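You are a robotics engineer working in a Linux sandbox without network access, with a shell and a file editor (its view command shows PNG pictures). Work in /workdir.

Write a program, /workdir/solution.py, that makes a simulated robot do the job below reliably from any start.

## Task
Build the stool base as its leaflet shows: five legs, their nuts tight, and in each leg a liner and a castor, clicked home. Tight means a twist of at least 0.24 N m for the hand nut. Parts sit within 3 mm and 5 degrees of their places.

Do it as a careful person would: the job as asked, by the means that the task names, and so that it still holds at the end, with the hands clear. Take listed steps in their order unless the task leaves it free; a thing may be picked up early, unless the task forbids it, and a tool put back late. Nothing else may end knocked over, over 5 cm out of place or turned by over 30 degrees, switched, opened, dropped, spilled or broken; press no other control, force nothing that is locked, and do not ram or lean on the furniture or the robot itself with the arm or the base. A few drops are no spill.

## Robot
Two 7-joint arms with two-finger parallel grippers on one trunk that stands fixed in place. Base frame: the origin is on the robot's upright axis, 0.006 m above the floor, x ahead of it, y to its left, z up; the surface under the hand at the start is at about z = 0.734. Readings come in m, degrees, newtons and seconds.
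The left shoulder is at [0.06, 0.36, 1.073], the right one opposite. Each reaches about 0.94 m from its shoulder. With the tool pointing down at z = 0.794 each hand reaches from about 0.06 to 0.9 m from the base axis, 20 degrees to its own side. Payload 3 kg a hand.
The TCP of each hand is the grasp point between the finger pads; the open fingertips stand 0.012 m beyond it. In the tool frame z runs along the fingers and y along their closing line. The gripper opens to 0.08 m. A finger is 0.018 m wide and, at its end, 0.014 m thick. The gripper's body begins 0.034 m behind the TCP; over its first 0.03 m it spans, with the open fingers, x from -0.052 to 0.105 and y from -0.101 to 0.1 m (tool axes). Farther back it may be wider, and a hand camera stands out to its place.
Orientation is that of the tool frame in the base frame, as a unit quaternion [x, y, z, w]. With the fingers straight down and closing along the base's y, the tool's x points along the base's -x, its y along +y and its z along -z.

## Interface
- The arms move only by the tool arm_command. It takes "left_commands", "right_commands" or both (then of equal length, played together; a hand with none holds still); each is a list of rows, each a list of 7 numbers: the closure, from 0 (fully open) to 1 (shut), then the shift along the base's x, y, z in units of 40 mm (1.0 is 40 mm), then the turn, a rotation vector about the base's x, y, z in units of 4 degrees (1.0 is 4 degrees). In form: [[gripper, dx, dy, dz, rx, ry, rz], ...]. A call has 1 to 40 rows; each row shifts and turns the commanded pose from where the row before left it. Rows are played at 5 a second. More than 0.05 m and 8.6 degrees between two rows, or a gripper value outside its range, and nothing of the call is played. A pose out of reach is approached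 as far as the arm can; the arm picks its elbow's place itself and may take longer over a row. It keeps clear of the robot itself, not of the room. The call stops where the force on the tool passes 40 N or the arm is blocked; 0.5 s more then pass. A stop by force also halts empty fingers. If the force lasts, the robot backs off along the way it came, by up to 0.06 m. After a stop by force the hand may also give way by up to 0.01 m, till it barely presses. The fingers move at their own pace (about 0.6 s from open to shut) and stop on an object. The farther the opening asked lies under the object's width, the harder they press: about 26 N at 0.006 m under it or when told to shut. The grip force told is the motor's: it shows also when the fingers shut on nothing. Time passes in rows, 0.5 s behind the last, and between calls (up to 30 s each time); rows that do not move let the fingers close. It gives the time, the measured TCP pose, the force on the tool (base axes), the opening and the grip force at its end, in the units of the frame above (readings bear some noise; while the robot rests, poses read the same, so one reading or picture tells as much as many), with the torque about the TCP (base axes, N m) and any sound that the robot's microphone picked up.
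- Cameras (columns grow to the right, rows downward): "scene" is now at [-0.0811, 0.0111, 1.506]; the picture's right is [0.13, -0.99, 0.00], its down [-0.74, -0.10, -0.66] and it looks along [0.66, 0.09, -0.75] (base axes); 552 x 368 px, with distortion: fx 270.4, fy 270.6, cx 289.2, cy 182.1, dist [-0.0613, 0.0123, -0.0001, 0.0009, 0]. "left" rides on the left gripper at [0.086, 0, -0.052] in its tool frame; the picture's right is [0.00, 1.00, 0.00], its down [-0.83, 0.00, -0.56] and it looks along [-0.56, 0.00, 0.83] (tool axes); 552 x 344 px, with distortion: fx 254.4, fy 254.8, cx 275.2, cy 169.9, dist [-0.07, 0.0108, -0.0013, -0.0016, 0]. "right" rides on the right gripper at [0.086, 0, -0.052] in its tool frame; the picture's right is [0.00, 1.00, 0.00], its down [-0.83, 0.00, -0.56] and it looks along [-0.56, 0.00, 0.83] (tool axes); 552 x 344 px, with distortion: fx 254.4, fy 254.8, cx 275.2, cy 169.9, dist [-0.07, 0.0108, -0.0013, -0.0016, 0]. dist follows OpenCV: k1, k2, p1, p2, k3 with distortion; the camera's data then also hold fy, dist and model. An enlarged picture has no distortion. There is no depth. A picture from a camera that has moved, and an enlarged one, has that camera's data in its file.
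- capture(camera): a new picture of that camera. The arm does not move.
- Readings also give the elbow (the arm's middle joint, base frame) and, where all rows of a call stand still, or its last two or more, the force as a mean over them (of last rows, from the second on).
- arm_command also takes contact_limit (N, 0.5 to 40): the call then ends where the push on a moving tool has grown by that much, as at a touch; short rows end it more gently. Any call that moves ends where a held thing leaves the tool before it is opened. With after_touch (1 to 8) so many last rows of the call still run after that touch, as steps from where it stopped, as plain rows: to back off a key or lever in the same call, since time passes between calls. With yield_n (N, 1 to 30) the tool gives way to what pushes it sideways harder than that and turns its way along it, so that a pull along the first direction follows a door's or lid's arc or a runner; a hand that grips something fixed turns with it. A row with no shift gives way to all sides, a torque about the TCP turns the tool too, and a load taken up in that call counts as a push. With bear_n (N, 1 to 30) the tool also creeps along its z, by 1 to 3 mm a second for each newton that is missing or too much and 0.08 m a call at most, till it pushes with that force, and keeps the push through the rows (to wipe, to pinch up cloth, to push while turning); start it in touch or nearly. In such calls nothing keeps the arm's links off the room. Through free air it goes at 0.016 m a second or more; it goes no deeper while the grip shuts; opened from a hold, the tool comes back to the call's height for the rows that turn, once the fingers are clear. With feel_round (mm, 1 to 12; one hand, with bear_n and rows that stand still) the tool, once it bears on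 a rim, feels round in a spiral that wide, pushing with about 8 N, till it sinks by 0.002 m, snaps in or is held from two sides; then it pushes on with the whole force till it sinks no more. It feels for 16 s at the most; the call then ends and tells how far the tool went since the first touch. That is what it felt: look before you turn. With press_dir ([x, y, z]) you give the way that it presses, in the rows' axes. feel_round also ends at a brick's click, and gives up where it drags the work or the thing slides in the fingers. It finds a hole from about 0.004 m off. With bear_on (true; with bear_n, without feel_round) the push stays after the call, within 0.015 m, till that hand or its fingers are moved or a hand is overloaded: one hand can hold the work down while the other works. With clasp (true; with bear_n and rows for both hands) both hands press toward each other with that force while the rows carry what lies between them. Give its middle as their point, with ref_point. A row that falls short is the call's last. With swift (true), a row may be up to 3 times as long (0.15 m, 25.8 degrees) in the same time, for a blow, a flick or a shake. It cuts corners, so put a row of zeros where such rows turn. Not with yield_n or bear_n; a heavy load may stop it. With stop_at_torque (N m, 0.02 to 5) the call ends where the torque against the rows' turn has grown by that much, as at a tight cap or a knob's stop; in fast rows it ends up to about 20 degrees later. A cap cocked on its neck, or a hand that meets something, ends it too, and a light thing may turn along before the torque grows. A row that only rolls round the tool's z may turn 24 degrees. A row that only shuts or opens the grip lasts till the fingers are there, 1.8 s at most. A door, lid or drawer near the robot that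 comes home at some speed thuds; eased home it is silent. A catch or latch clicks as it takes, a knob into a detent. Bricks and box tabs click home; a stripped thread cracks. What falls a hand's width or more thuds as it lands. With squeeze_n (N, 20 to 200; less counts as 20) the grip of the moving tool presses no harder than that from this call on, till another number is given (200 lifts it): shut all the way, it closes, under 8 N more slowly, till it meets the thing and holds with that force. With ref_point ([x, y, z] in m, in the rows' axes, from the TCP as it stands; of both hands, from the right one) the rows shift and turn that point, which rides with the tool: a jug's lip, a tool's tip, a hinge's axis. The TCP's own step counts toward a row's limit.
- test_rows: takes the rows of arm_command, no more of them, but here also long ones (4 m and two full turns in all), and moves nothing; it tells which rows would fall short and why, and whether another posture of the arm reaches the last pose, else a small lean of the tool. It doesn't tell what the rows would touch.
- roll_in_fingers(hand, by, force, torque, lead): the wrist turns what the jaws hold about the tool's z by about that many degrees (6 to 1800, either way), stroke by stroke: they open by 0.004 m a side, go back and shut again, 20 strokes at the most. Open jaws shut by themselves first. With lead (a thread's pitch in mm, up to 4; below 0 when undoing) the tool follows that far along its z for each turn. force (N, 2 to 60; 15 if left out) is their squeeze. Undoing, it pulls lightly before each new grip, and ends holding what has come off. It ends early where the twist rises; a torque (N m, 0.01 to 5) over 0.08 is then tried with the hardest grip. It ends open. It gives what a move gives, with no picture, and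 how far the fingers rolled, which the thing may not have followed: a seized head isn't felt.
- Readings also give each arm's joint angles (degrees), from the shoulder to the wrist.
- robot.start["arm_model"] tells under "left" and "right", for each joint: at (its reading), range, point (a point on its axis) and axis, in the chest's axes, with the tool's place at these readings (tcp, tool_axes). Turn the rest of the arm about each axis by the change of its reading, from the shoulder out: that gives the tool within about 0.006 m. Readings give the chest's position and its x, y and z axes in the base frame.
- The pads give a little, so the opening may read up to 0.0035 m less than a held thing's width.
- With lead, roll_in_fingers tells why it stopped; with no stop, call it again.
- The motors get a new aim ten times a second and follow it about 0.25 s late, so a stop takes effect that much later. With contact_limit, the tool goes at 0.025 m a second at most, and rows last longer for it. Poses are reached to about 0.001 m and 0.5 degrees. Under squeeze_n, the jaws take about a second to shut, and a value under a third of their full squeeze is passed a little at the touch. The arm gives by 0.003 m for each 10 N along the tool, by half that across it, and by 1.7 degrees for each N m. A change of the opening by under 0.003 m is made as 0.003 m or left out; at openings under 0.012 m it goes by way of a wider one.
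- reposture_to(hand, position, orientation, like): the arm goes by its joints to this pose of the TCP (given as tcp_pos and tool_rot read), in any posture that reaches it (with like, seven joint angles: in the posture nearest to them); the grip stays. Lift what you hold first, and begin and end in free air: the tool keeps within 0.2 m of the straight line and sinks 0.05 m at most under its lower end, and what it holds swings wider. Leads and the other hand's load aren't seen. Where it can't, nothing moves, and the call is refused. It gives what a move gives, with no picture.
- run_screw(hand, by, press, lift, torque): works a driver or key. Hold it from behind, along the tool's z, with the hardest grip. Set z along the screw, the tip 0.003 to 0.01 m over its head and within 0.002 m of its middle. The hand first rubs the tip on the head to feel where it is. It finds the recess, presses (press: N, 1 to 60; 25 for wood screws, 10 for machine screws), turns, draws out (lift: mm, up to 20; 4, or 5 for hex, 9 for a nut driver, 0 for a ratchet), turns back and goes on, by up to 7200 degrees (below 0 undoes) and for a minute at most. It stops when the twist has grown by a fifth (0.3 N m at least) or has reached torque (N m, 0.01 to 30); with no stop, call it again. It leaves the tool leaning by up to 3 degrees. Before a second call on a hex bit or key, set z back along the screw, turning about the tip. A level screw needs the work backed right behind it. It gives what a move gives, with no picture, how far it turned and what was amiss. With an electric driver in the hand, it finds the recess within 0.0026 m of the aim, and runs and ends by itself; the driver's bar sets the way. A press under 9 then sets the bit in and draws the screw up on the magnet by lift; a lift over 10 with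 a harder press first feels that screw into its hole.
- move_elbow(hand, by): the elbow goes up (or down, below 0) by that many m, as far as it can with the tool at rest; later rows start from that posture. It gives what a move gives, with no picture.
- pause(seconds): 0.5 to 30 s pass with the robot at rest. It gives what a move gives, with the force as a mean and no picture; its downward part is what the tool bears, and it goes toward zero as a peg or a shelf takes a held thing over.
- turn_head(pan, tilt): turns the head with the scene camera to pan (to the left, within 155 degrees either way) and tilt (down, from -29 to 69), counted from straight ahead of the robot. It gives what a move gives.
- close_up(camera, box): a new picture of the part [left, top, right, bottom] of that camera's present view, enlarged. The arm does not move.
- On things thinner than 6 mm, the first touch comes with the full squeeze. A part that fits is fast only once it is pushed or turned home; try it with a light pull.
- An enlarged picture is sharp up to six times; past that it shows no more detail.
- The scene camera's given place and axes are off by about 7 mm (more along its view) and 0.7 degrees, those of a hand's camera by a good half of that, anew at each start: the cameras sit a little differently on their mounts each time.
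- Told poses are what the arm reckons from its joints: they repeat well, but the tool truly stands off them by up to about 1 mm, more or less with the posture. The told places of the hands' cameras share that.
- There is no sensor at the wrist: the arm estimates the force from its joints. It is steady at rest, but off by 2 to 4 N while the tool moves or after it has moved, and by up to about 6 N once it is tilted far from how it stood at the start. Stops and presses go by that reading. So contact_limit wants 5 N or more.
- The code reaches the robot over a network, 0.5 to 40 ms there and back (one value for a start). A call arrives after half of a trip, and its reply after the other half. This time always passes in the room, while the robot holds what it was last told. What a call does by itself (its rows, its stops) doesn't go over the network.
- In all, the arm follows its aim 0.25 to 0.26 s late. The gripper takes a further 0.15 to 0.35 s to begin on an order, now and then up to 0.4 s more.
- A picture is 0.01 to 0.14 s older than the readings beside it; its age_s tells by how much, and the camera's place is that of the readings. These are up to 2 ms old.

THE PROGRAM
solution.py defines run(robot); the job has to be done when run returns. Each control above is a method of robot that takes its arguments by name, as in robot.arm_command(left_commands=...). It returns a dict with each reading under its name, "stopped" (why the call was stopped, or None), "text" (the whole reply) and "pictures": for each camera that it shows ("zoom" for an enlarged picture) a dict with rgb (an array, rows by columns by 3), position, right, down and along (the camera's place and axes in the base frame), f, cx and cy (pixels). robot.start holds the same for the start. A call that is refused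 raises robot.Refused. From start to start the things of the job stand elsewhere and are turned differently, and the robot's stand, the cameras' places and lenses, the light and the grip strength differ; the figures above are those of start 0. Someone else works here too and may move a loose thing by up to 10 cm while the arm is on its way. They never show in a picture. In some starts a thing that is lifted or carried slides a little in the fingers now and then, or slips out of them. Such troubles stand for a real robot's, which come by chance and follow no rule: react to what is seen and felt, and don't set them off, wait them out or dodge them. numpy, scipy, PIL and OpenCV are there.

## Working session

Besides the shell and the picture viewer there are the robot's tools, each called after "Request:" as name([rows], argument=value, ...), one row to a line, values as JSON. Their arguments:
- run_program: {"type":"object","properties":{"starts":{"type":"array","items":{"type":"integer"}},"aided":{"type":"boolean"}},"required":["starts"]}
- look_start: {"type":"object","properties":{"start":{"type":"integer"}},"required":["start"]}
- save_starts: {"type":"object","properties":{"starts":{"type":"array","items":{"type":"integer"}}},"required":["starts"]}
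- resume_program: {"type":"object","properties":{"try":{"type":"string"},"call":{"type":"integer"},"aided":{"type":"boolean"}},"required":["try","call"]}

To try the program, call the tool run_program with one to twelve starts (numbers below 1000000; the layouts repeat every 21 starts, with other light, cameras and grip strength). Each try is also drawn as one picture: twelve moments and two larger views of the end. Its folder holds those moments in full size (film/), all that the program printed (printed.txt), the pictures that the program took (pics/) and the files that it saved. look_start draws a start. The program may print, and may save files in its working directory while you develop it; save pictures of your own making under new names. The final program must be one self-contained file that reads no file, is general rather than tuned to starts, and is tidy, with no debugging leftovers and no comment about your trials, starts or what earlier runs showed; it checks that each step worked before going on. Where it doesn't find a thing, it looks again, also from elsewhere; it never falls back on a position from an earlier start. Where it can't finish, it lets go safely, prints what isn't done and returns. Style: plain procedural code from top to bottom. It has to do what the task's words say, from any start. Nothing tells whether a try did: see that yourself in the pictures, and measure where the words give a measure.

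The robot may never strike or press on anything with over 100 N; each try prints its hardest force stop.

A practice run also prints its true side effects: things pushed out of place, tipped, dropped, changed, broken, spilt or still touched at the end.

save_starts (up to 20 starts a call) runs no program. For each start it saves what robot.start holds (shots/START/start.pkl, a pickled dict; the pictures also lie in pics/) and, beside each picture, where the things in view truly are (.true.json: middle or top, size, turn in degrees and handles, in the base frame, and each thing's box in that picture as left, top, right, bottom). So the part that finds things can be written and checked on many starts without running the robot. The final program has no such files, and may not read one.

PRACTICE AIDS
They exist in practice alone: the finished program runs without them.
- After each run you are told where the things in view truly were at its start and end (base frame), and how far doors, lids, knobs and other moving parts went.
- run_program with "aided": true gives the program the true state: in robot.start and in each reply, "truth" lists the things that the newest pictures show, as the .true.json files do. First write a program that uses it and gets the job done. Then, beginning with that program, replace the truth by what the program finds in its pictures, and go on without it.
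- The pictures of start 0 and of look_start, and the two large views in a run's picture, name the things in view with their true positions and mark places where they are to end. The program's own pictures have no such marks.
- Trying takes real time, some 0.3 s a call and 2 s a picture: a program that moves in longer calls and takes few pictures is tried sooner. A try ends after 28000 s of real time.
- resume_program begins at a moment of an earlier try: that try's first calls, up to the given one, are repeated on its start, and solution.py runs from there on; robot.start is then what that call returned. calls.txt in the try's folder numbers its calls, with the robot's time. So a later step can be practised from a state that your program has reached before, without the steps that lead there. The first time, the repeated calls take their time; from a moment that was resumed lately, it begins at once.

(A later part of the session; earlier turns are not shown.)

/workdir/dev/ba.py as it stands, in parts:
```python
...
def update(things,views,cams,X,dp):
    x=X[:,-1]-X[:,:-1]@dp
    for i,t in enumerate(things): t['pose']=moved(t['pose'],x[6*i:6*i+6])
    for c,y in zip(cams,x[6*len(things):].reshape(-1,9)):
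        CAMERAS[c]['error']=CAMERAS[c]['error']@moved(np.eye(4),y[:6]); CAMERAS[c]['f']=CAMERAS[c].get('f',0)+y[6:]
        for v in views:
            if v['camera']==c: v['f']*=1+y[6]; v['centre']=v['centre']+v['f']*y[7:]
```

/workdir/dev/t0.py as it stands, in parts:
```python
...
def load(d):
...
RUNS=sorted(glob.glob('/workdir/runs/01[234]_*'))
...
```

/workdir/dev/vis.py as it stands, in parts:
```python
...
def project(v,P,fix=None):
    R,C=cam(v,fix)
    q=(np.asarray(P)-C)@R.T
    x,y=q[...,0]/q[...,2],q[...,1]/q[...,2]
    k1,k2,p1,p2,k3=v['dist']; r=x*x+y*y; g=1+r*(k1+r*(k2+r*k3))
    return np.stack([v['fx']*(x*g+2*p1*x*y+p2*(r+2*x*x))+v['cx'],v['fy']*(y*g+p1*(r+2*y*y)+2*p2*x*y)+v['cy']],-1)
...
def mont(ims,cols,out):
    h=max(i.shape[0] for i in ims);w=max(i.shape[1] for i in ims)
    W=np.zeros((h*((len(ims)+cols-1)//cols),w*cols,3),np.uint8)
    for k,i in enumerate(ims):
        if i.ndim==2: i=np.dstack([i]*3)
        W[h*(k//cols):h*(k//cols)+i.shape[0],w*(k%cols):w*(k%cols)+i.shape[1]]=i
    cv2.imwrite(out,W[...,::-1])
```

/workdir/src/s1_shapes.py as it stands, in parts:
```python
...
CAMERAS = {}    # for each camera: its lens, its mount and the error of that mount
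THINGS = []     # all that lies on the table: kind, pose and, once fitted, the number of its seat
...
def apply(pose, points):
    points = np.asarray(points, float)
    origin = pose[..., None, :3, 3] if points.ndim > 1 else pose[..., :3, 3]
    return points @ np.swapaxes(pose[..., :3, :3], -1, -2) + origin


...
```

```bash
cd /workdir && cat src/s3_search.py src/s4_arm.py; cat dev/x1.py; cat dev/build.sh
```

```text
# ---------------------------------------------------------------- finding things in pictures

@lru_cache(maxsize=None)
def attitudes(kind, thorough):
    """The ways a thing may lie: the usual ones, or all."""
    if kind == "hub":
        angles = product([0], [0], range(-36, 36, 2))
    elif kind == "leg":
        angles = product((-22, 0, 22) if thorough else [0], (-12, 0, 12) if thorough else [0], range(0, 360, 3))
    elif kind == "castor" and thorough:
        angles = [(roll, pitch, yaw) for pitch in np.arange(-90, 91, 22.5) for yaw in range(0, 360, 15)
                  for roll in np.linspace(0, 360, max(1, 4 * round(4 * np.cos(np.radians(pitch)))), endpoint=False)]
    elif kind == "castor":
        angles = product((-90, 0, 90), [0], range(0, 360, 20))
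    else:
        angles = [(0, 0, 0), (0, 0, 15), (0, 0, 30), (180, 0, 0),
                  *product([0], (25, 50, 75, 100) if thorough else [80], range(0, 360, 20))]
    return np.array([frame(0, 0, 0, *a) for a in angles])


@lru_cache(maxsize=None)
def template(kind, direction):
    edges = outline(kind, unit(np.array(direction, float)))
    return edges[np.linspace(0, len(edges) - 1, 90).astype(int)]


def flatten(view, plane, cells, grain):
    """The view projected on the xy plane of that pose, so many cells to each side of its origin."""
    x, y = np.mgrid[-cells:cells + 1, -cells:cells + 1] * grain
    pixels = project(view, apply(plane, np.stack([x, y, 0 * x], -1)))
    blur = 0.4 * grain * view["f"] / norm(plane[:3, 3] - eye_of(view)[:3, 3])
    image = cv2.GaussianBlur(view["image"], (0, 0), blur)
    flat = cv2.remap(image, pixels.astype(np.float32), None, cv2.INTER_LINEAR, borderMode=cv2.BORDER_REPLICATE)
    return flat, in_picture(view, pixels)


def search(kind, view, plane, extent, turns):
    """Slides the thing's outline over a plane. Gives the match for each turn and cell, and the cells' places."""
    grain, eye = SHAPES[kind]["grain"], eye_of(view)[:3, 3]
    toward = np.rint(7 * unit(eye - plane[:3, 3]) @ turns[:, :3, :3]).astype(int)
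    edges = np.array([template(kind, tuple(direction)) for direction in toward])
    poses, eye = inv(plane) @ shifted(turns, plane[:3, 3]), apply(inv(plane), eye)
    a, b = (apply(poses, edges[..., :3] + step * edges[..., 3:]) - eye for step in (0, 1e-4))
    a, b = (eye[:2] - p[..., :2] * eye[2] / p[..., 2:] for p in (a, b))
    offsets, slants = np.rint(a / grain).astype(int), np.rint(heading(b - a) / 22.5).astype(int) % 8
    cells, rim = int(extent / grain), np.abs(offsets).max()
    image, inside = flatten(view, plane, cells + rim, grain)
    dx, dy = np.gradient(image, axis=(0, 1)) * boost(image)[..., None]
    slope = np.array([norm(dy * np.cos(t) - dx * np.sin(t), axis=2) for t in np.radians(22.5 * np.arange(8))])
    maps = np.maximum(slope - np.roll(slope, 4, 0), 0) / (slope.max(0) + 4) * inside
    windows = np.lib.stride_tricks.sliding_window_view(maps.astype(np.float32), (2 * cells + 1,) * 2, (1, 2))
    match = np.array([windows[s, o[:, 0] + rim, o[:, 1] + rim].mean(0) for s, o in zip(slants, offsets)])
    x, y = np.mgrid[-cells:cells + 1, -cells:cells + 1] * grain
    return match, apply(plane, np.stack([x, y, 0 * x], -1))


def facing(view, point):
    sight = unit(eye_of(view)[:3, 3] - point)
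    return frame(*point, pitch=np.degrees(np.arccos(sight[2])), yaw=heading(sight))


def evidence(thing):
    return (thing["score"] - 0.2) * thing["seen"]


def locate(kind, view, near, extent, around, turns=None, tries=6, slack=(0.01, 0.01, 0.01, 10, 10, 10)):
    """The best fit of such a thing near a point."""
    turns = attitudes(kind, True) if turns is None else turns
    plane = frame(*near) if kind in ("hub", "leg") else facing(view, near)
    match, places = search(kind, view, plane, extent, turns)
    match, guesses = match.reshape(len(turns), -1), []
    best = match.max(1)
    while len(guesses) < tries and best.max() >= 0:
        i = best.argmax()
        guesses.append(dict(kind=kind, pose=shifted(turns[i], places.reshape(-1, 3)[match[i].argmax()])))
        best[norm(turns - turns[i], axis=(1, 2)) < 0.6] = -1
        fit(guesses[-1:], [view], slack, around, (0.004, 0.003, 0.002, 0.0015))
    thing = max(guesses, key=evidence)
    fit([thing], [view], slack, around, (0.002, 0.0015, 0.001))
    return thing


def sweep_stem(castor, views, around):
    """The wheels look alike all round, so the stem is tried at every angle about their axle."""
    guesses = [dict(castor, pose=castor["pose"] @ frame(pitch=pitch, yaw=yaw))
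               for pitch in range(0, 360, 6) for yaw in (0, 180)]
    for reaches in (0.003,), (0.002, 0.001, 0.001):
        for guess in guesses:
            fit([guess], views, (0.001, 0.001, 0.001, 1, 4, 1), around, reaches, guess["pose"][:3, :3])
        guesses = sorted(guesses, key=evidence)[-12:]
    castor.update(guesses[-1])


def tone(view, thing):
    """How bright the thing's middle is against the whole view, and how red against blue."""
    points = skin([box(thing["pose"], *[0.014] * 3)], 0.007)
    pixels = project(view, points).astype(np.float32)[None]
    colour = np.median(cv2.remap(view["image"], pixels, None, cv2.INTER_LINEAR)[0], axis=0) + 1
    return colour.mean() / np.median(view["image"][::4, ::4].mean(2)), colour[0] / colour[2]


def find_hub(view, near, extent, turns):
    return max((locate("hub", view, near + z * UP, extent, [], turns, 1, (0.02, 0.02, 0.02, 0.01, 0.01, 5))
                for z in (-0.024, -0.012, 0, 0.012, 0.024)), key=evidence)


def fit_cameras(hub_views, other_views, pads):
    """Fits the hub, the jig and the cameras' mounts: first to where each view shows the hub, then to all edges."""
    hub, jig, cameras = the("hub"), the("jig"), tuple(CAMERAS)
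    turns = np.array([frame(yaw=heading(hub["pose"][:3, 0]) + turn) for turn in range(-12, 13, 2)])
    sightings = [find_hub(view, spot(hub), 0.06, turns) for view in hub_views]
    rows, places = [0.1 * np.eye(12)[3:]], [np.zeros(9)]
    for view, seen in zip(hub_views, sightings):
        row = np.eye(3, 12) - np.kron(np.eye(4)[1 + cameras.index(view["camera"])], view["told"][:3, :3])
        rows.append(row * (seen["score"] > 0.45))
        places.append(spot(seen) * (seen["score"] > 0.45))
    solution = np.linalg.lstsq(np.vstack(rows), np.concatenate(places), rcond=None)[0].reshape(4, 3)
    hub["pose"] = frame(*solution[0], yaw=np.median([heading(seen["pose"][:3, 0]) for seen in sightings]))
    jig["pose"] = hub["pose"]
    for camera, shift in zip(cameras, solution[1:]):
        CAMERAS[camera]["error"] = frame(*shift)
    level, fixed = (0.01, 0.01, 0.01, 0.01, 0.01, 3), (1e-5, 1e-5, 1e-5, 0.01, 0.01, 0.01)
    fit([hub], hub_views, level, [], calibrate=cameras)
    fit([hub, jig, *pads], hub_views + other_views, [level] * 2 + [fixed] * len(pads), THINGS, calibrate=cameras)


# ---------------------------------------------------------------- the arms

class Setback(Exception):
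    """A step did not work; the job goes on from a fresh look."""


def note(reply):
    READINGS.update(reply)
    return reply


def tool(hand):
    pose = frame(*READINGS[hand + "_tcp_pos"])
    pose[:3, :3] = Rotation.from_quat(READINGS[hand + "_tool_rot"]).as_matrix()
    return pose


def joints(hand):
    return np.array(READINGS[hand + "_joint angles"], float)


def opening(hand):
    return READINGS[hand + "_opening"]


def read_start(start):
    note(start)
    CAMERAS["scene"] = dict(lens=start["pictures"]["scene"], error=np.eye(4))
    for hand in HANDS:
        arm = ARMS[hand] = {key: np.array(value, float) for key, value in start["arm_model"][hand].items()}
        arm["point"] += start["chest position"]
        arm["rest"] = frame(*arm["tcp"] + start["chest position"])
        arm["rest"][:3, :3] = Rotation.from_matrix(arm["tool_axes"].T).as_matrix()
        arm.update(aim=tool(hand), closure=0.0, load=None, parked=False)
        lens = start["pictures"][hand]
        CAMERAS[hand] = dict(lens=lens, error=np.eye(4), mount=inv(tool(hand)) @ camera_pose(lens))


def forward(hand, angles):
    """The tool's poses and the arm's Jacobians (a row for each joint) at these postures."""
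    arm = ARMS[hand]
    poses, points, axes = np.tile(np.eye(4), (len(angles), 1, 1)), [], []
    for axis, point, turn in zip(unit(arm["axis"]), arm["point"], np.radians(angles - arm["at"]).T[..., None, None]):
        points.append(apply(poses, point))
        axes.append(poses[:, :3, :3] @ axis)
        skew = np.cross(np.eye(3), axis)
        poses[:, :3, :3] = poses[:, :3, :3] @ (np.eye(3) + np.sin(turn) * skew + (1 - np.cos(turn)) * (skew @ skew))
        poses[:, :3, 3] = points[-1] - poses[:, :3, :3] @ point
    poses, points, axes = poses @ arm["rest"], np.stack(points, 1), np.stack(axes, 1)
    return poses, np.concatenate([np.cross(axes, poses[:, None, :3, 3] - points), axes], 2)


def postures(hand, targets):
    """Elbow-up joint angles for tool poses, and how strained they are: infinitely, if out of reach."""
    arm = ARMS[hand]
    low, high = np.array([[-120, -60, -80, 30, -140, -20, -999], [120, 95, 80, 158, 140, 140, 999]])
    angles = np.tile([0.0, 25, 0, 110, 0, 50, -45], (len(targets), 1))
    angles[:, 0] = heading(apply(targets, (0, 0, -0.2)) - arm["point"][0]) * arm["axis"][0, 2]
    poses, jacobians = forward(hand, angles)
    angles[:, 6] += np.degrees((twist_to(poses, targets) * jacobians[:, 6])[:, 3:].sum(1))
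    weights, swivel = np.array([1, 1, 1, 0.25, 0.25, 0.25, 0.02]), np.tile(np.eye(7)[:, 2:3], (len(targets), 1, 1))
    for _ in range(25):
        poses, jacobians = forward(hand, angles)
        error = np.c_[twist_to(poses, targets), -np.radians(angles[:, 2])] * weights
        slopes = np.concatenate([jacobians, swivel], 2) * weights
        normal = slopes @ slopes.swapaxes(1, 2) + (1e-5 + 0.2 * (error ** 2).sum(1))[:, None, None] * np.eye(7)
        angles = (angles + np.degrees(np.linalg.solve(normal, slopes @ error[..., None])[..., 0])).clip(low, high)
    angles[:, 6] = (angles[:, 6] + 225) % 360 - 225
    beyond = np.c_[(55 - angles[:, 3]) / 15, (angles[:, 3] - 145) / 12, (20 - angles[:, 5]) / 25,
                   (np.abs(angles[:, 4]) - 50) / 70, (np.abs(angles[:, 6] + 45) - 135) / 20]
    reached = (norm(error[:, :6], axis=1) < 0.0005) & (np.abs(angles[:, 6] + 45) < 159)
    return angles, np.where(reached, (beyond.clip(0) ** 2).sum(1), np.inf)


def upright(x=0.0, y=0.0, z=0.0, yaw=0.0):
    """The tool pointing down; at yaw 0 its camera is on the robot's side."""
    return frame(x, y, z, pitch=180, yaw=yaw)


def play(robot, hand, steps, **options):
    """Plays twists as rows and keeps track of the commanded pose."""
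    arm = ARMS[hand]
    rows = [np.r_[arm["closure"], step[:3] / 0.04, np.degrees(step[3:]) / 4].tolist() for step in steps]
    reply = note(robot.arm_command(**{hand + "_commands": rows}, **options))
    for step in steps:
        arm["aim"] = moved(arm["aim"], step)
    if reply["stopped"] or "out of reach" in reply["text"]:
        arm["aim"] = tool(hand)
    return reply


def glide(robot, hand, target, stride=0.015, **options):
    """Goes straight to the pose. Tells whether it got there without being stopped."""
    twist = twist_to(ARMS[hand]["aim"], target)
    count = min(40, 1 + int(max(norm(twist[:3]) / stride, np.degrees(norm(twist[3:])) / 5)))
    return not play(robot, hand, [twist / count] * count, **options)["stopped"]


def trim(robot, hand, target):
    """Takes out what the arm's friction has left of a move through free air."""
    for _ in range(4):
        error = twist_to(tool(hand), target)
        if norm(error[:3] * (1, 1, 0.5)) < 0.0003 or norm(error[:3]) > 0.005:
            break
        play(robot, hand, [error * (0.8, 0.8, 0.8, 0.5, 0.5, 0.5)])


def jaws(robot, hand, width, **options):
    ARMS[hand]["closure"] = float(np.clip(1 - width / 0.08, 0, 1))
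    play(robot, hand, [np.zeros(6)], **options)


def swing(robot, hand, angles, splits=2):
    """Goes to the posture by the joints; a way that is refused is gone in halves."""
    pose = forward(hand, angles[None])[0][0]
    try:
        reply = note(robot.reposture_to(hand=hand, position=pose[:3, 3].tolist(), like=angles.tolist(),
                                        orientation=Rotation.from_matrix(pose[:3, :3]).as_quat().tolist()))
    except robot.Refused as refusal:
        if not splits:
            raise Setback(f"the {hand} arm has no way there ({refusal})")
        for stop in (joints(hand) + angles) / 2, angles:
            swing(robot, hand, stop, splits - 1)
        return
    ARMS[hand]["aim"] = tool(hand) if reply["stopped"] else pose
    if reply["stopped"]:
        raise Setback(f"the {hand} arm was stopped on its way")


def travel(robot, hand, target):
    """Takes the hand and its load through free air to the pose, by way of raised postures where needed."""
    arm = ARMS[hand]
    (end,), (strain,) = postures(hand, target[None])
    if strain == np.inf:
        raise Setback(f"a pose is out of the {hand} arm's reach")
    start, route, widest = joints(hand), [end], -1
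    points = skin(hand_solids(opening(hand)), 0.015)
    if arm["load"]:
        points = np.vstack([points, skin(placed(arm["hold"], SHAPES[arm["load"]["kind"]]["solids"]), 0.008)])
    routes = [route]
    for lift in np.outer((8, 16, 26), np.eye(7)[1]):
        routes += [[(start + end) / 2 - lift, end], [start - lift, end], [end - lift, end],
                   [start - lift, end - lift, end]]
    for stops in sorted(routes, key=len) if the("jig") else []:
        path = np.vstack([np.linspace(a, b, 30) for a, b in zip([start] + stops, stops)])
        poses = forward(hand, path)[0]
        gaps = distance(apply(poses, points), obstacles(arm["load"]), 0.04).min(1)
        gone = np.minimum(np.abs(path - start).max(1), np.abs(path - end).max(1))
        spare = (gaps - np.minimum(0.03, min(gaps[0], gaps[-1], 0.012) - 0.001 + 0.001 * gone)).min()
        if spare > widest:
            route, widest = stops, spare
        if spare >= 0:
            break
    arm["parked"] = False
    for stop in route:
        swing(robot, hand, stop)


def park(robot, *hands):
    """Takes these arms out of the way and out of the head's sight."""
    for hand in hands:
        if not ARMS[hand]["parked"]:
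            yaw = -42 if hand == "right" else 42
            travel(robot, hand, upright(0.35, np.copysign(0.62, yaw), 1.1, yaw))
            ARMS[hand]["parked"] = True


def take_turn(robot, hand):
    park(robot, *(other for other in HANDS if other != hand))


def look(robot, camera, point, radius):
    """An enlarged view of a ball of that radius."""
    lens = CAMERAS[camera]["lens"]
    told = camera_pose(lens) if camera == "scene" else tool(camera) @ CAMERAS[camera]["mount"]
    local = apply(inv(told @ CAMERAS[camera]["error"]), point)
    slant, size = local[:2] / local[2], np.array(lens["rgb"].shape[1::-1])
    middle = lens["f"] * slant * (1 + lens["dist"][0] * slant @ slant) + (lens["cx"], lens["cy"])
    half = size / 2 * np.clip(2 * radius * lens["f"] * norm(local) / local[2] ** 2 / size[1], 1 / 6, 1)
    middle = middle.clip(half, size - half)
    reply = robot.close_up(camera=camera, box=np.rint(np.r_[middle - half, middle + half]).astype(int).tolist())
    screens = [] if camera == "scene" else placed(tool(camera), hand_solids(opening(camera))[:5])
    return make_view(camera, reply["pictures"]["zoom"], screens)

import pickle,time
np.set_printoptions(precision=2,suppress=True,linewidth=200)
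def run(robot):
    read_start(robot.start); LOG=[]
    l=np.array(sorted(t['centre'] for t in robot.start['truth'] if t['name']=='socket liner'))
    J=frame(*l[0],yaw=heading(l[-1]-l[0]))@frame(0.2053,-0.3367,-0.0203)
    THINGS[:]=[dict(kind='hub',pose=J),dict(kind='jig',pose=J)]
    park(robot,'left'); h='right'; jaws(robot,h,0)
    for k,tilt,roll in((0,0,0),(1,0,0),(1,-45,180),(2,-45,180)):
        p=apply(J@SPOKES[k],(.205,0,.024)); az=heading(p-ARMS[h]['point'][0])
        T=frame(*p,pitch=tilt,yaw=az)@upright(yaw=roll); T=shifted(T,UP*(p[2]-apply(T,skin(hand_solids(0)[:2],.01))[:,2].min()))
        travel(robot,h,shifted(T,.06*UP)); glide(robot,h,shifted(T,.004*UP)); trim(robot,h,shifted(T,.004*UP))
        f0=np.array(READINGS[h+'_ft_force'])
        def rec(): LOG.append((k,tilt,T,ARMS[h]['aim'],tool(h),joints(h),np.r_[READINGS[h+'_ft_force'],READINGS[h+'_moment']],READINGS['t'],READINGS['stopped']))
        rec()
        for i in range(14):
            play(robot,h,[np.r_[0,0,-.002 if i<4 else -.004,0,0,0]]); rec()
            if abs(READINGS[h+'_ft_force'][2]-f0[2])>24: break
        for j in range(i//2+1): play(robot,h,[np.r_[0,0,.006,0,0,0]]); rec()
        glide(robot,h,shifted(T,.08*UP))
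    pickle.dump((LOG,ARMS),open('log.pkl','wb'))
    robot.turn_head(pan=150,tilt=-20); robot.capture(camera='scene')
#!/bin/sh
cat /workdir/src/s[1-9]*.py "$@" > /workdir/solution.py; python3 -m py_compile /workdir/solution.py; wc -l /workdir/solution.py
```

```bash
cd /workdir && cat dev/t0.py dev/t2.py dev/t6.py dev/t6p.py dev/t7.py dev/t7p.py
```

```text
import sys,pickle,glob,time,os
os.environ['OMP_NUM_THREADS']='1';os.environ['OPENBLAS_NUM_THREADS']='1'
for f in sorted(glob.glob('/workdir/src/s[1-9]*.py')): exec(compile(open(f).read(),f,'exec'))
from vis import mont
np.set_printoptions(precision=2,suppress=True,linewidth=200)
def reset():
    THINGS.clear()
    for c in('scene','left','right'): CAMERAS[c]=dict(error=np.eye(4))
def load(d):
    L=pickle.load(open(d+'/log.pkl','rb')); V=[]
    for p in L:
        if 'dist' in p and np.any(p['dist']):
            K=np.array([[p['f'],0,p['cx']],[0,p['fy'],p['cy']],[0,0,1]]);K2=K.copy();K2[1,1]=K[0,0]
            p=dict(p,rgb=cv2.undistort(p['rgb'],K,np.array(p['dist'],float),None,K2),wide=True)
        scr=[]
        if p['cam']!='scene':
            T=frame(*p['tcp'][0]);T[:3,:3]=p['tcp'][1]; scr=placed(T,hand_solids(p['opening'])[:5])
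        v=make_view(p['cam'],p,scr); v.update(tag=p['tag'],rgb=p['rgb'],truth=p['truth'],wide=p.get('wide',False),tcp=T if scr else None); V.append(v)
    return V
def jig_truth(V):
    T=[t for v in V for t in v['truth'] if t['name']=='socket liner']
    l=np.array(sorted(t['centre'] for t in T)); yaw=heading(l[-1]-l[0])
    return frame(*l[0],yaw=yaw)@frame(0.2053,-0.3367,-0.0203)
def draw(v,things,around=None,sc=2,col=(0,255,0),gam=1):
    im=cv2.resize(v['rgb'],None,fx=sc,fy=sc,interpolation=cv2.INTER_CUBIC)
    if gam!=1: im=(255*(im/255)**gam).astype(np.uint8)
    for t in things:
        P,_=visible_edges(v,t,screens_for(v,t,THINGS if around is None else around))
        for p in project(v,P): 
            x,y=int(round((p[0]+.5)*sc-.5)),int(round((p[1]+.5)*sc-.5))
            if sc>=2: cv2.circle(im,(x,y),1,col,-1)
            else: im[y,x]=col
    return im
RUNS=sorted(glob.glob('/workdir/runs/01[234]_*'))
def tw(T): 
    t=twist_to(np.eye(4),T); return np.r_[t[:3]*1000,np.degrees(t[3:])]
exec(open('t0.py').read())
C={}
for d in RUNS:
    reset(); V=load(d); J=jig_truth(V); t=time.time()
    h=find_hub(V[0],np.array([.65,.05,.752]),.3,attitudes('hub',False))
    h=find_hub(V[1],spot(h),.05,attitudes('hub',False))
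    hub=dict(kind='hub',pose=h['pose']); jig=dict(kind='jig',pose=J); THINGS[:]=[hub,jig]; t1=time.time()
    pads=[]
    for cam in HANDS:
        v=dict([v for v in V if v['tag'] in('hubw','over') and v['camera']==cam][0],screens=[]); pads.append(dict(kind='pads',pose=v['tcp'],only_in=v))
    fit_cameras([v for v in V if v['tag'] in('hub','shub')],[v for v in V if v['tag']=='tile']+[p['only_in'] for p in pads],pads)
    print(d[-2:],'%.2f|%.1f %.1f|%.2f %.2f %.2f %.2f'%(h['score'],t1-t,time.time()-t1,hub['score'],jig['score'],*[p['score'] for p in pads]),tw(inv(J)@h['pose'])[[0,1,2,5]].round(),tw(inv(J)@hub['pose'])[[0,1,2,5]],tw(inv(jig['pose'])@hub['pose'])[[0,1,2,5]])
    C[d]=(list(THINGS),{k:dict(v) for k,v in CAMERAS.items()})
pickle.dump(C,open('calib.pkl','wb'))
exec(open('t0.py').read())
C=pickle.load(open('calib.pkl','rb'))
KN={'stool leg':'leg','hand nut':'nut','socket liner':'liner','new castor':'castor'}
out=[]
for d in RUNS[int(sys.argv[1])::2]:
    th,c=C[d]; CAMERAS.update(c); THINGS[:]=th; V=load(d); J=th[1]['pose']; t0=time.time()
    T={(KN[t['name']],*t['centre']) for v in V for t in v['truth'] if t['name'] in KN}
    tiles=[v for v in V if v['tag']=='tile']
    for kind,z in(('leg',.012),('castor',.022),('nut',.032),('liner',.028)):
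        peaks=[]
        for v in tiles:
            mid=on_level(v,np.array([[276,186]]),J[2,3]+z)[0]
            m,P=search(kind,v,frame(*mid),.26,attitudes(kind,False)); b=m.max(0)
            for i,j in zip(*np.nonzero((b==cv2.dilate(b,np.ones((11,11))))&(b>.15))):
                px=project(v,P[i,j]); 
                if in_picture(v,px): peaks.append((b[i,j],P[i,j],v,m[:,i,j].argmax()))
        peaks.sort(key=lambda p:-p[0]); done=[]
        for b,p,v,k in peaks:
            if any(norm(p-q)<.025 for q in done): continue
            br,rb=tone(v,dict(pose=frame(*p)))
            if kind in('castor','nut') and br>.8 or kind=='liner' and br<.95: continue
            done.append(p)
            if len(done)>12: break
            v=min(tiles,key=lambda v:abs(project(v,p)/[276,186]-1).max())
            t=locate(kind,v,p,.012,th,attitudes(kind,False) if kind=='leg' else None,tries=4)
            dd=min([norm(spot(t)-x[1:]) for x in T if x[0]==kind])
            out.append((d[-2:],kind,len(done),b,t['score'],t['seen'],*tone(v,t),dd*1000,*apply(inv(J),spot(t))*1000))
    print(d,time.time()-t0,sum(x[0]=='castor' for x in T),end='; ')
pickle.dump(out,open(f'/tmp/o{sys.argv[1]}.pkl','wb'))
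import pickle,numpy as np,cv2
O=pickle.load(open('/tmp/o0.pkl','rb'))+pickle.load(open('/tmp/o1.pkl','rb'))
im=np.full((800,1600,3),255,np.uint8)
for i,k in enumerate(('leg','castor','nut','liner')):
    for o in O:
        if o[1]==k:
            col=(0,160,0) if o[8]<(22 if k=='castor' else 14) else (0,0,255)
            cv2.circle(im,(i*400+int(o[3]*500),400-int(o[4]*400)),2,col,-1)
            cv2.circle(im,(i*400+int(min(o[6],2.4)*160),800-int(min(o[7],2.9)*133)),2,col,-1)
    cv2.putText(im,k,(i*400+10,20),0,.7,(0,0,0),2); cv2.line(im,(i*400,0),(i*400,800),(0,0,0)); 
    print(k,sum(o[1]==k and o[8]<(22 if k=='castor' else 14) for o in O))
for y in(200,400,667): cv2.line(im,(0,y),(1600,y),(160,160,160))
cv2.imwrite('/tmp/a.png',cv2.resize(im,None,fx=.8,fy=.8,interpolation=cv2.INTER_AREA))
exec(open('t0.py').read())
C=pickle.load(open('calib.pkl','rb'))
KN={'stool leg':'leg','hand nut':'nut','socket liner':'liner','new castor':'castor'}
out={};ims=[]
for d in RUNS[int(sys.argv[1])::2]:
    th,c=C[d]; CAMERAS.update(c); THINGS[:]=th; V=load(d); J=th[1]['pose']; t0=time.time()
    T={(KN[t['name']],*t['centre']):t for v in V for t in v['truth'] if t['name'] in KN}
    tiles=[v for v in V if v['tag']=='tile']; res=[]
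    for x,tr in T.items():
        p=np.array(x[1:]); kind=x[0]; off=lambda v:abs(project(v,p)/[276,180]-1).max()
        H=[v for v in V if v['tag'] in('castor','overz') and off(v)<(.3 if kind=='castor' else .6)]
        if not H: continue
        v=min(H,key=off); s=min(tiles,key=off)
        t=locate(kind,v,p,.02,th,None if kind=='castor' else attitudes(kind,False)[:120 if kind=='leg' else 3],tries=8); s1=t['score']; p1=spot(t)
        fit([t],H+[s],(.01,.01,.01,10,10,10),th,(.003,.002,.001,.001))
        if kind=='castor': sweep_stem(t,H+[s],th); fit([t],H+[s],(.01,.01,.01,10,10,10),th,(.003,.002,.001,.001))
        t['ix']=[i for i,w in enumerate(V) if any(w is u for u in H+[s])]
        tilt=np.degrees(np.arccos(t['pose'][2,2])); e=apply(t['pose'],dict(castor=(0,0,-.0135),liner=(0,0,-.008)).get(kind,(0,0,0)))-p
        t.update(err=e*1000,dtilt=tilt-tr['tilt'],s1=s1,im=draw(v,[t],sc=1)[40:310,130:420],jump=norm(spot(t)-p1)*1000); res.append(t)
    out[d]=res
pickle.dump(out,open(f'/tmp/o{sys.argv[1]}.pkl','wb'))
exec(open('t0.py').read())
O={**pickle.load(open('/tmp/o0.pkl','rb')),**pickle.load(open('/tmp/o1.pkl','rb'))}
pickle.dump(O,open('parts.pkl','wb')); ims=[]
for k in STEPS:
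    A=[(d,t) for d in O for t in O[d] if t['kind']==k]; ok=[t for d,t in A if norm(t['err'])<4 and abs(t['dtilt'])<4]
    print(k,len(A),len(ok),np.mean([t['err'] for t in ok],0),np.std([t['err'] for t in ok],0),np.std([t['dtilt'] for t in ok]).round(2),np.percentile([t['s1'] for t in ok],[0,10,50]),np.percentile([t['jump'] for t in ok],[50,90,100]))
    for d,t in A:
        if not any(t is u for u in ok): print('  ',d[-2:],t['err'],round(t['dtilt']),round(t['s1'],2),round(t['score'],2)); ims.append(t['im'])
if ims: mont(ims[:15],5,'/tmp/a.png')
```

```bash
cd /workdir; ls start0/pics; cat dev/e7.py | head -120; cat dev/lib0.py | head -120
```

```text
000_left.json
000_left.png
000_right.json
000_right.png
000_scene.json
000_scene.png
def run(robot):
    note(robot.start); h='left'
    grip(robot,h,0.04)
    g=B(-0.2028+0.076*2,0.3365,0.024+0.0135); R=ori(YAW)
    move(robot,h,g+up(0.06),R); exact(robot,h,g,R); brief(h,'at liner')
    grip(robot,h,0); brief(h,'gripped')
    move(robot,h,g+up(0.08),R,step=0.02)
    t=polar(0.215,252,0.048+0.0135); R=ori(YAW-30); print(Rz(-YAW)@(t-O))
    move(robot,h,t+up(0.05),R); exact(robot,h,t+up(0.018),R); brief(h,'over'); near(snap(robot,h,[176,170,376,320]),t)
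    for i in range(22):
        o=dz(robot,h,-0.0015); brief(h,'down')
        if S[h+'_ft_force'][2]>30: break
    near(o,t)
    for i in range(10):
        o=dz(robot,h,0.003); brief(h,'up')
        if S[h+'_ft_force'][2]<-4 or pose(h)[0][2]>t[2]+0.002: break
    near(o,t)
    o=cmd(robot,h,still(h,8),bear_n=20); brief(h,'bear'); near(o,t)
    dz(robot,h,0.008); grip(robot,h,0.06); dz(robot,h,0.09,4); AIM[h]=None
    g=B(-0.2028+0.004,0.399,0.024+0.026); R=ori(YAW,3)
    move(robot,h,g+up(0.08),R); exact(robot,h,g,R); brief(h,'at castor')
    grip(robot,h,0); brief(h,'gripped')
    move(robot,h,g+up(0.08),R,step=0.015)
    R=ori(YAW-30); t=polar(0.215,252,0.056+0.026)+Rz(YAW-30)@[0.002,0,0]; print(Rz(-YAW)@(t-O))
    move(robot,h,t+up(0.06),R); exact(robot,h,t+up(0.025),R); brief(h,'over'); near(snap(robot,h,[176,150,376,300]),t)
    for i in range(26):
        o=dz(robot,h,-0.0018); brief(h,'down')
        if S[h+'_ft_force'][2]>30: break
    near(o,t)
    for i in range(10):
        o=dz(robot,h,0.003); brief(h,'up')
        if S[h+'_ft_force'][2]<-4 or pose(h)[0][2]>t[2]+0.003: break
    near(o,t)
    save()
import numpy as np, json, pickle, time
from scipy.spatial.transform import Rotation as Rot
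S={}
LOG=[]
def note(o):
    for k,v in o.items():
        if k not in('pictures',): S[k]=v
    return o
def pose(h): return np.array(S[h+'_tcp_pos'],float), Rot.from_quat(S[h+'_tool_rot']).as_matrix()
DOWN=np.diag([-1.,1,-1])
def Rz(d): return Rot.from_euler('z',d,degrees=True).as_matrix()
def Ry(d): return Rot.from_euler('y',d,degrees=True).as_matrix()
def ori(yaw,tilt=0): return Rz(yaw)@Ry(tilt)@DOWN
AIM={}
G={'left':0,'right':0}
def rows_to(h,p,R,step=0.04,ang=7):
    p0,R0=AIM.get(h) or pose(h)
    if R is None: R=R0
    d=np.array(p)-p0; rv=np.degrees(Rot.from_matrix(R@R0.T).as_rotvec())
    n=int(max(1,np.ceil(np.linalg.norm(d)/step),np.ceil(np.linalg.norm(rv)/ang)))
    return [[G[h],*(d/n/0.04),*(rv/n/4)]]*n
def cmd(robot,h,rows,**k):
    p,R=AIM.get(h) or pose(h)
    o=note(robot.arm_command(**{h+'_commands':[[float(x) for x in r] for r in rows]},**k))
    for r in rows: p=p+0.04*np.array(r[1:4]); R=Rot.from_rotvec(np.radians(4*np.array(r[4:]))).as_matrix()@R
    AIM[h]=None if o['stopped'] or 'bear_n' in k or 'yield_n' in k or 'out of reach' in o['text'] else (p,R)
    return o
def move(robot,h,p,R=None,step=0.04,ang=7,**k):
    rows=rows_to(h,p,R,step,ang)
    for i in range(0,len(rows),40):
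        o=cmd(robot,h,rows[i:i+40],**k)
        if o['stopped']: print('STOP',o['stopped']); break
    return o
def grip(robot,h,w,**k):
    G[h]=1-w/0.08
    return cmd(robot,h,[[G[h],0,0,0,0,0,0]],**k)
def show(h,tag=''):
    p,R=pose(h)
    print(tag,'t',S['t'],'p',p.round(4),'rv',np.degrees(Rot.from_matrix(R@DOWN.T).as_rotvec()).round(2),'F',S[h+'_ft_force'],'M',S[h+'_moment'],'open',S[h+'_opening'],'gf',S[h+'_grip_force'],extra(S['text']))
def extra(t):
    return [l.replace('the force on the tool changed by as much as was asked','FORCE').replace('; the commanded pose now lies on the row\'s line, as far along as the tool got','') for l in t.split('\n') if not l.startswith(('left_','right_','t:','chest','head pan','left joints','right joints'))]
def snap(robot,c,box=None,tag=''):
    o=robot.capture(camera=c) if box is None else robot.close_up(camera=c,box=[int(b) for b in box])
    pic=dict(o['pictures'][c if box is None else 'zoom'])
    pic['cam']=c; pic['tag']=tag; pic['truth']=o.get('truth')
    if c!='scene': pic['tcp']=pose(c); pic['opening']=S[c+'_opening']; pic['q']=S[c+'_joint angles']
    LOG.append(pic)
    return pic
def save():
    pickle.dump(LOG,open('log.pkl','wb'))
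CAM=np.array([0.086,0,-0.052]); ALONG=np.array([-0.5633,0,0.8263])
def view_pose(target,dist,yaw,tilt):
    R=ori(yaw,tilt)
    return np.array(target)-R@(CAM+ALONG*dist),R
```

View /workdir/start0/pics/000_scene.png

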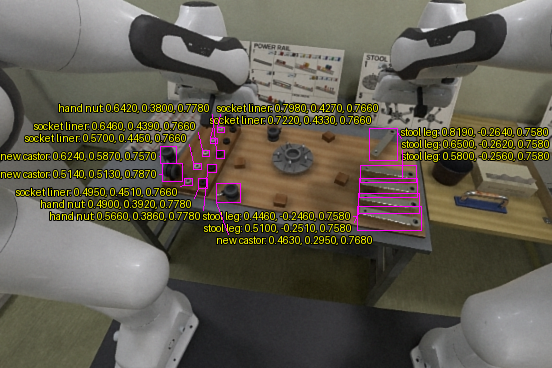

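```bash
cd /workdir/dev && cat vis.py | head -60; cat > v1.py <<'E'
exec(open('t0.py').read())
C=pickle.load(open('calib.pkl','rb'))
ims=[]
for d in RUNS:
    th,c=C[d]; CAMERAS.update(c); THINGS[:]=th; V=load(d); J=th[1]['pose']
    tiles=[v for v in V if v['tag']=='tile']
    g=.002
    x,y=np.mgrid[.36:-.36:-g,.80:-.58:-g]
    P=apply(J,np.stack([x,y,0*x+.012],-1)); im=np.zeros(x.shape+(3,),np.uint8); best=np.full(x.shape,9.)
    for v in [V[0]]+tiles:
        px=project(v,P); off=np.abs(px/[276,186]-1).max(-1); off=np.where(off<1,off+(2 if v is V[0] else 0),99)
        w=cv2.remap(v['rgb'],px.astype(np.float32),None,cv2.INTER_LINEAR); m=off<best; im[m]=w[m]; best[m]=off[m]
    cv2.putText(im,'%d hub %.3f %.3f'%(int(d.split('start')[1]),J[0,3],J[1,3]),(5,20),0,.6,(255,255,0),2); ims.append(cv2.resize(im,None,fx=.75,fy=.75,interpolation=cv2.INTER_AREA))
mont(ims[:12],3,'/tmp/a.png'); mont(ims[12:],3,'/tmp/b.png')
E
python3 v1.py
```

```text
import numpy as np, cv2, pickle
from scipy.spatial.transform import Rotation as Rot
from scipy import ndimage as ndi
def mkview(pic,fix=np.zeros(6)):
    R=np.array([pic['right'],pic['down'],pic['along']],float)
    u,_,vt=np.linalg.svd(R); R=u@vt
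    v=dict(R0=R,C0=np.array(pic['position'],float),fx=pic['f'],fy=pic.get('fy',pic['f']),cx=pic['cx'],cy=pic['cy'],dist=pic.get('dist',np.zeros(5)),rgb=pic['rgb'],fix=np.array(fix,float))
    v['img']=cv2.GaussianBlur(np.sqrt(pic['rgb'].astype(np.float32)+8)*16,(0,0),0.8)
    return v
def cam(v,fix=None):
    fix=v['fix'] if fix is None else fix
    return Rot.from_rotvec(fix[3:6]).as_matrix()@v['R0'], v['C0']+fix[:3]@v['R0']
def project(v,P,fix=None):
    R,C=cam(v,fix)
    q=(np.asarray(P)-C)@R.T
    x,y=q[...,0]/q[...,2],q[...,1]/q[...,2]
    k1,k2,p1,p2,k3=v['dist']; r=x*x+y*y; g=1+r*(k1+r*(k2+r*k3))
    return np.stack([v['fx']*(x*g+2*p1*x*y+p2*(r+2*x*x))+v['cx'],v['fy']*(y*g+p1*(r+2*y*y)+2*p2*x*y)+v['cy']],-1)
def ray(v,px):
    K=np.array([[v['fx'],0,v['cx']],[0,v['fy'],v['cy']],[0,0,1]])
    n=cv2.undistortPoints(np.array(px,float).reshape(-1,1,2),K,np.array(v['dist'],float)).reshape(-1,2)
    R,C=cam(v); d=np.c_[n,np.ones(len(n))]@R
    return C,d/np.linalg.norm(d,axis=1,keepdims=True)
def onplane(v,px,z):
    C,d=ray(v,px); return C+d*((z-C[2])/d[:,2:3])
def tri(obs):
    A=np.zeros((3,3));b=np.zeros(3)
    for v,px in obs:
        C,d=ray(v,px); M=np.eye(3)-np.outer(d[0],d[0]); A+=M;b+=M@C
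    return np.linalg.solve(A,b)
def ortho(v,c,z,half,res,yaw=0):
    hx,hy=(half,half) if np.isscalar(half) else half
    a,b=np.meshgrid(np.arange(hx,-hx,-res),np.arange(hy,-hy,-res),indexing='ij')
    cs,sn=np.cos(yaw),np.sin(yaw)
    P=np.stack([c[0]+cs*a-sn*b,c[1]+sn*a+cs*b,a*0+z],-1)
    p=project(v,P).astype(np.float32)
    return cv2.remap(v['rgb'],p[...,0],p[...,1],cv2.INTER_CUBIC)
def circle(c,r,n=48,a0=0,a1=2*np.pi):
    a=np.linspace(a0,a1,n,endpoint=False)
    return np.c_[c[0]+r*np.cos(a),c[1]+r*np.sin(a),c[2]+0*a,-np.sin(a),np.cos(a),0*a]
def seg(a,b,n=8):
    a=np.array(a,float);b=np.array(b,float);t=(np.arange(n)+.5)[:,None]/n
    return np.c_[a+(b-a)*t,np.tile((b-a)/np.linalg.norm(b-a),(n,1))]
def place(E,p,yaw):
    R=Rot.from_euler('z',yaw).as_matrix()
    return np.c_[E[:,:3]@R.T+p,E[:,3:]@R.T]
def match(v,E,k,fix=None):
    p=project(v,E[:,:3],fix); t=project(v,E[:,:3]+1e-4*E[:,3:],fix)-p
    t/=np.linalg.norm(t,axis=1,keepdims=True); n=np.c_[-t[:,1],t[:,0]]
    s=np.arange(-k-1,k+1.01,0.5)
    prof=0
    for o in(-1.5,0,1.5):
        q=(p[:,None]+n[:,None]*s[None,:,None]+o*t[:,None]).astype(np.float32)
        prof=prof+cv2.remap(v['img'],q[...,0],q[...,1],cv2.INTER_CUBIC,borderMode=cv2.BORDER_REPLICATE)/3
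    g=np.linalg.norm(prof[:,2:]-prof[:,:-2],axis=2); s=s[1:-1]
    pk=(g[:,1:-1]>=g[:,2:])&(g[:,1:-1]>=g[:,:-2])
    sc=np.minimum(g[:,1:-1],25)*pk*np.exp(-(s[1:-1]/k)**2)
    i=sc.argmax(1)+1; r=np.arange(len(p))
    a,b,c=g[r,i-1],g[r,i],g[r,i+1]
    off=s[i]+0.25*(a-c)/np.minimum(a-2*b+c,-1e-6)
```

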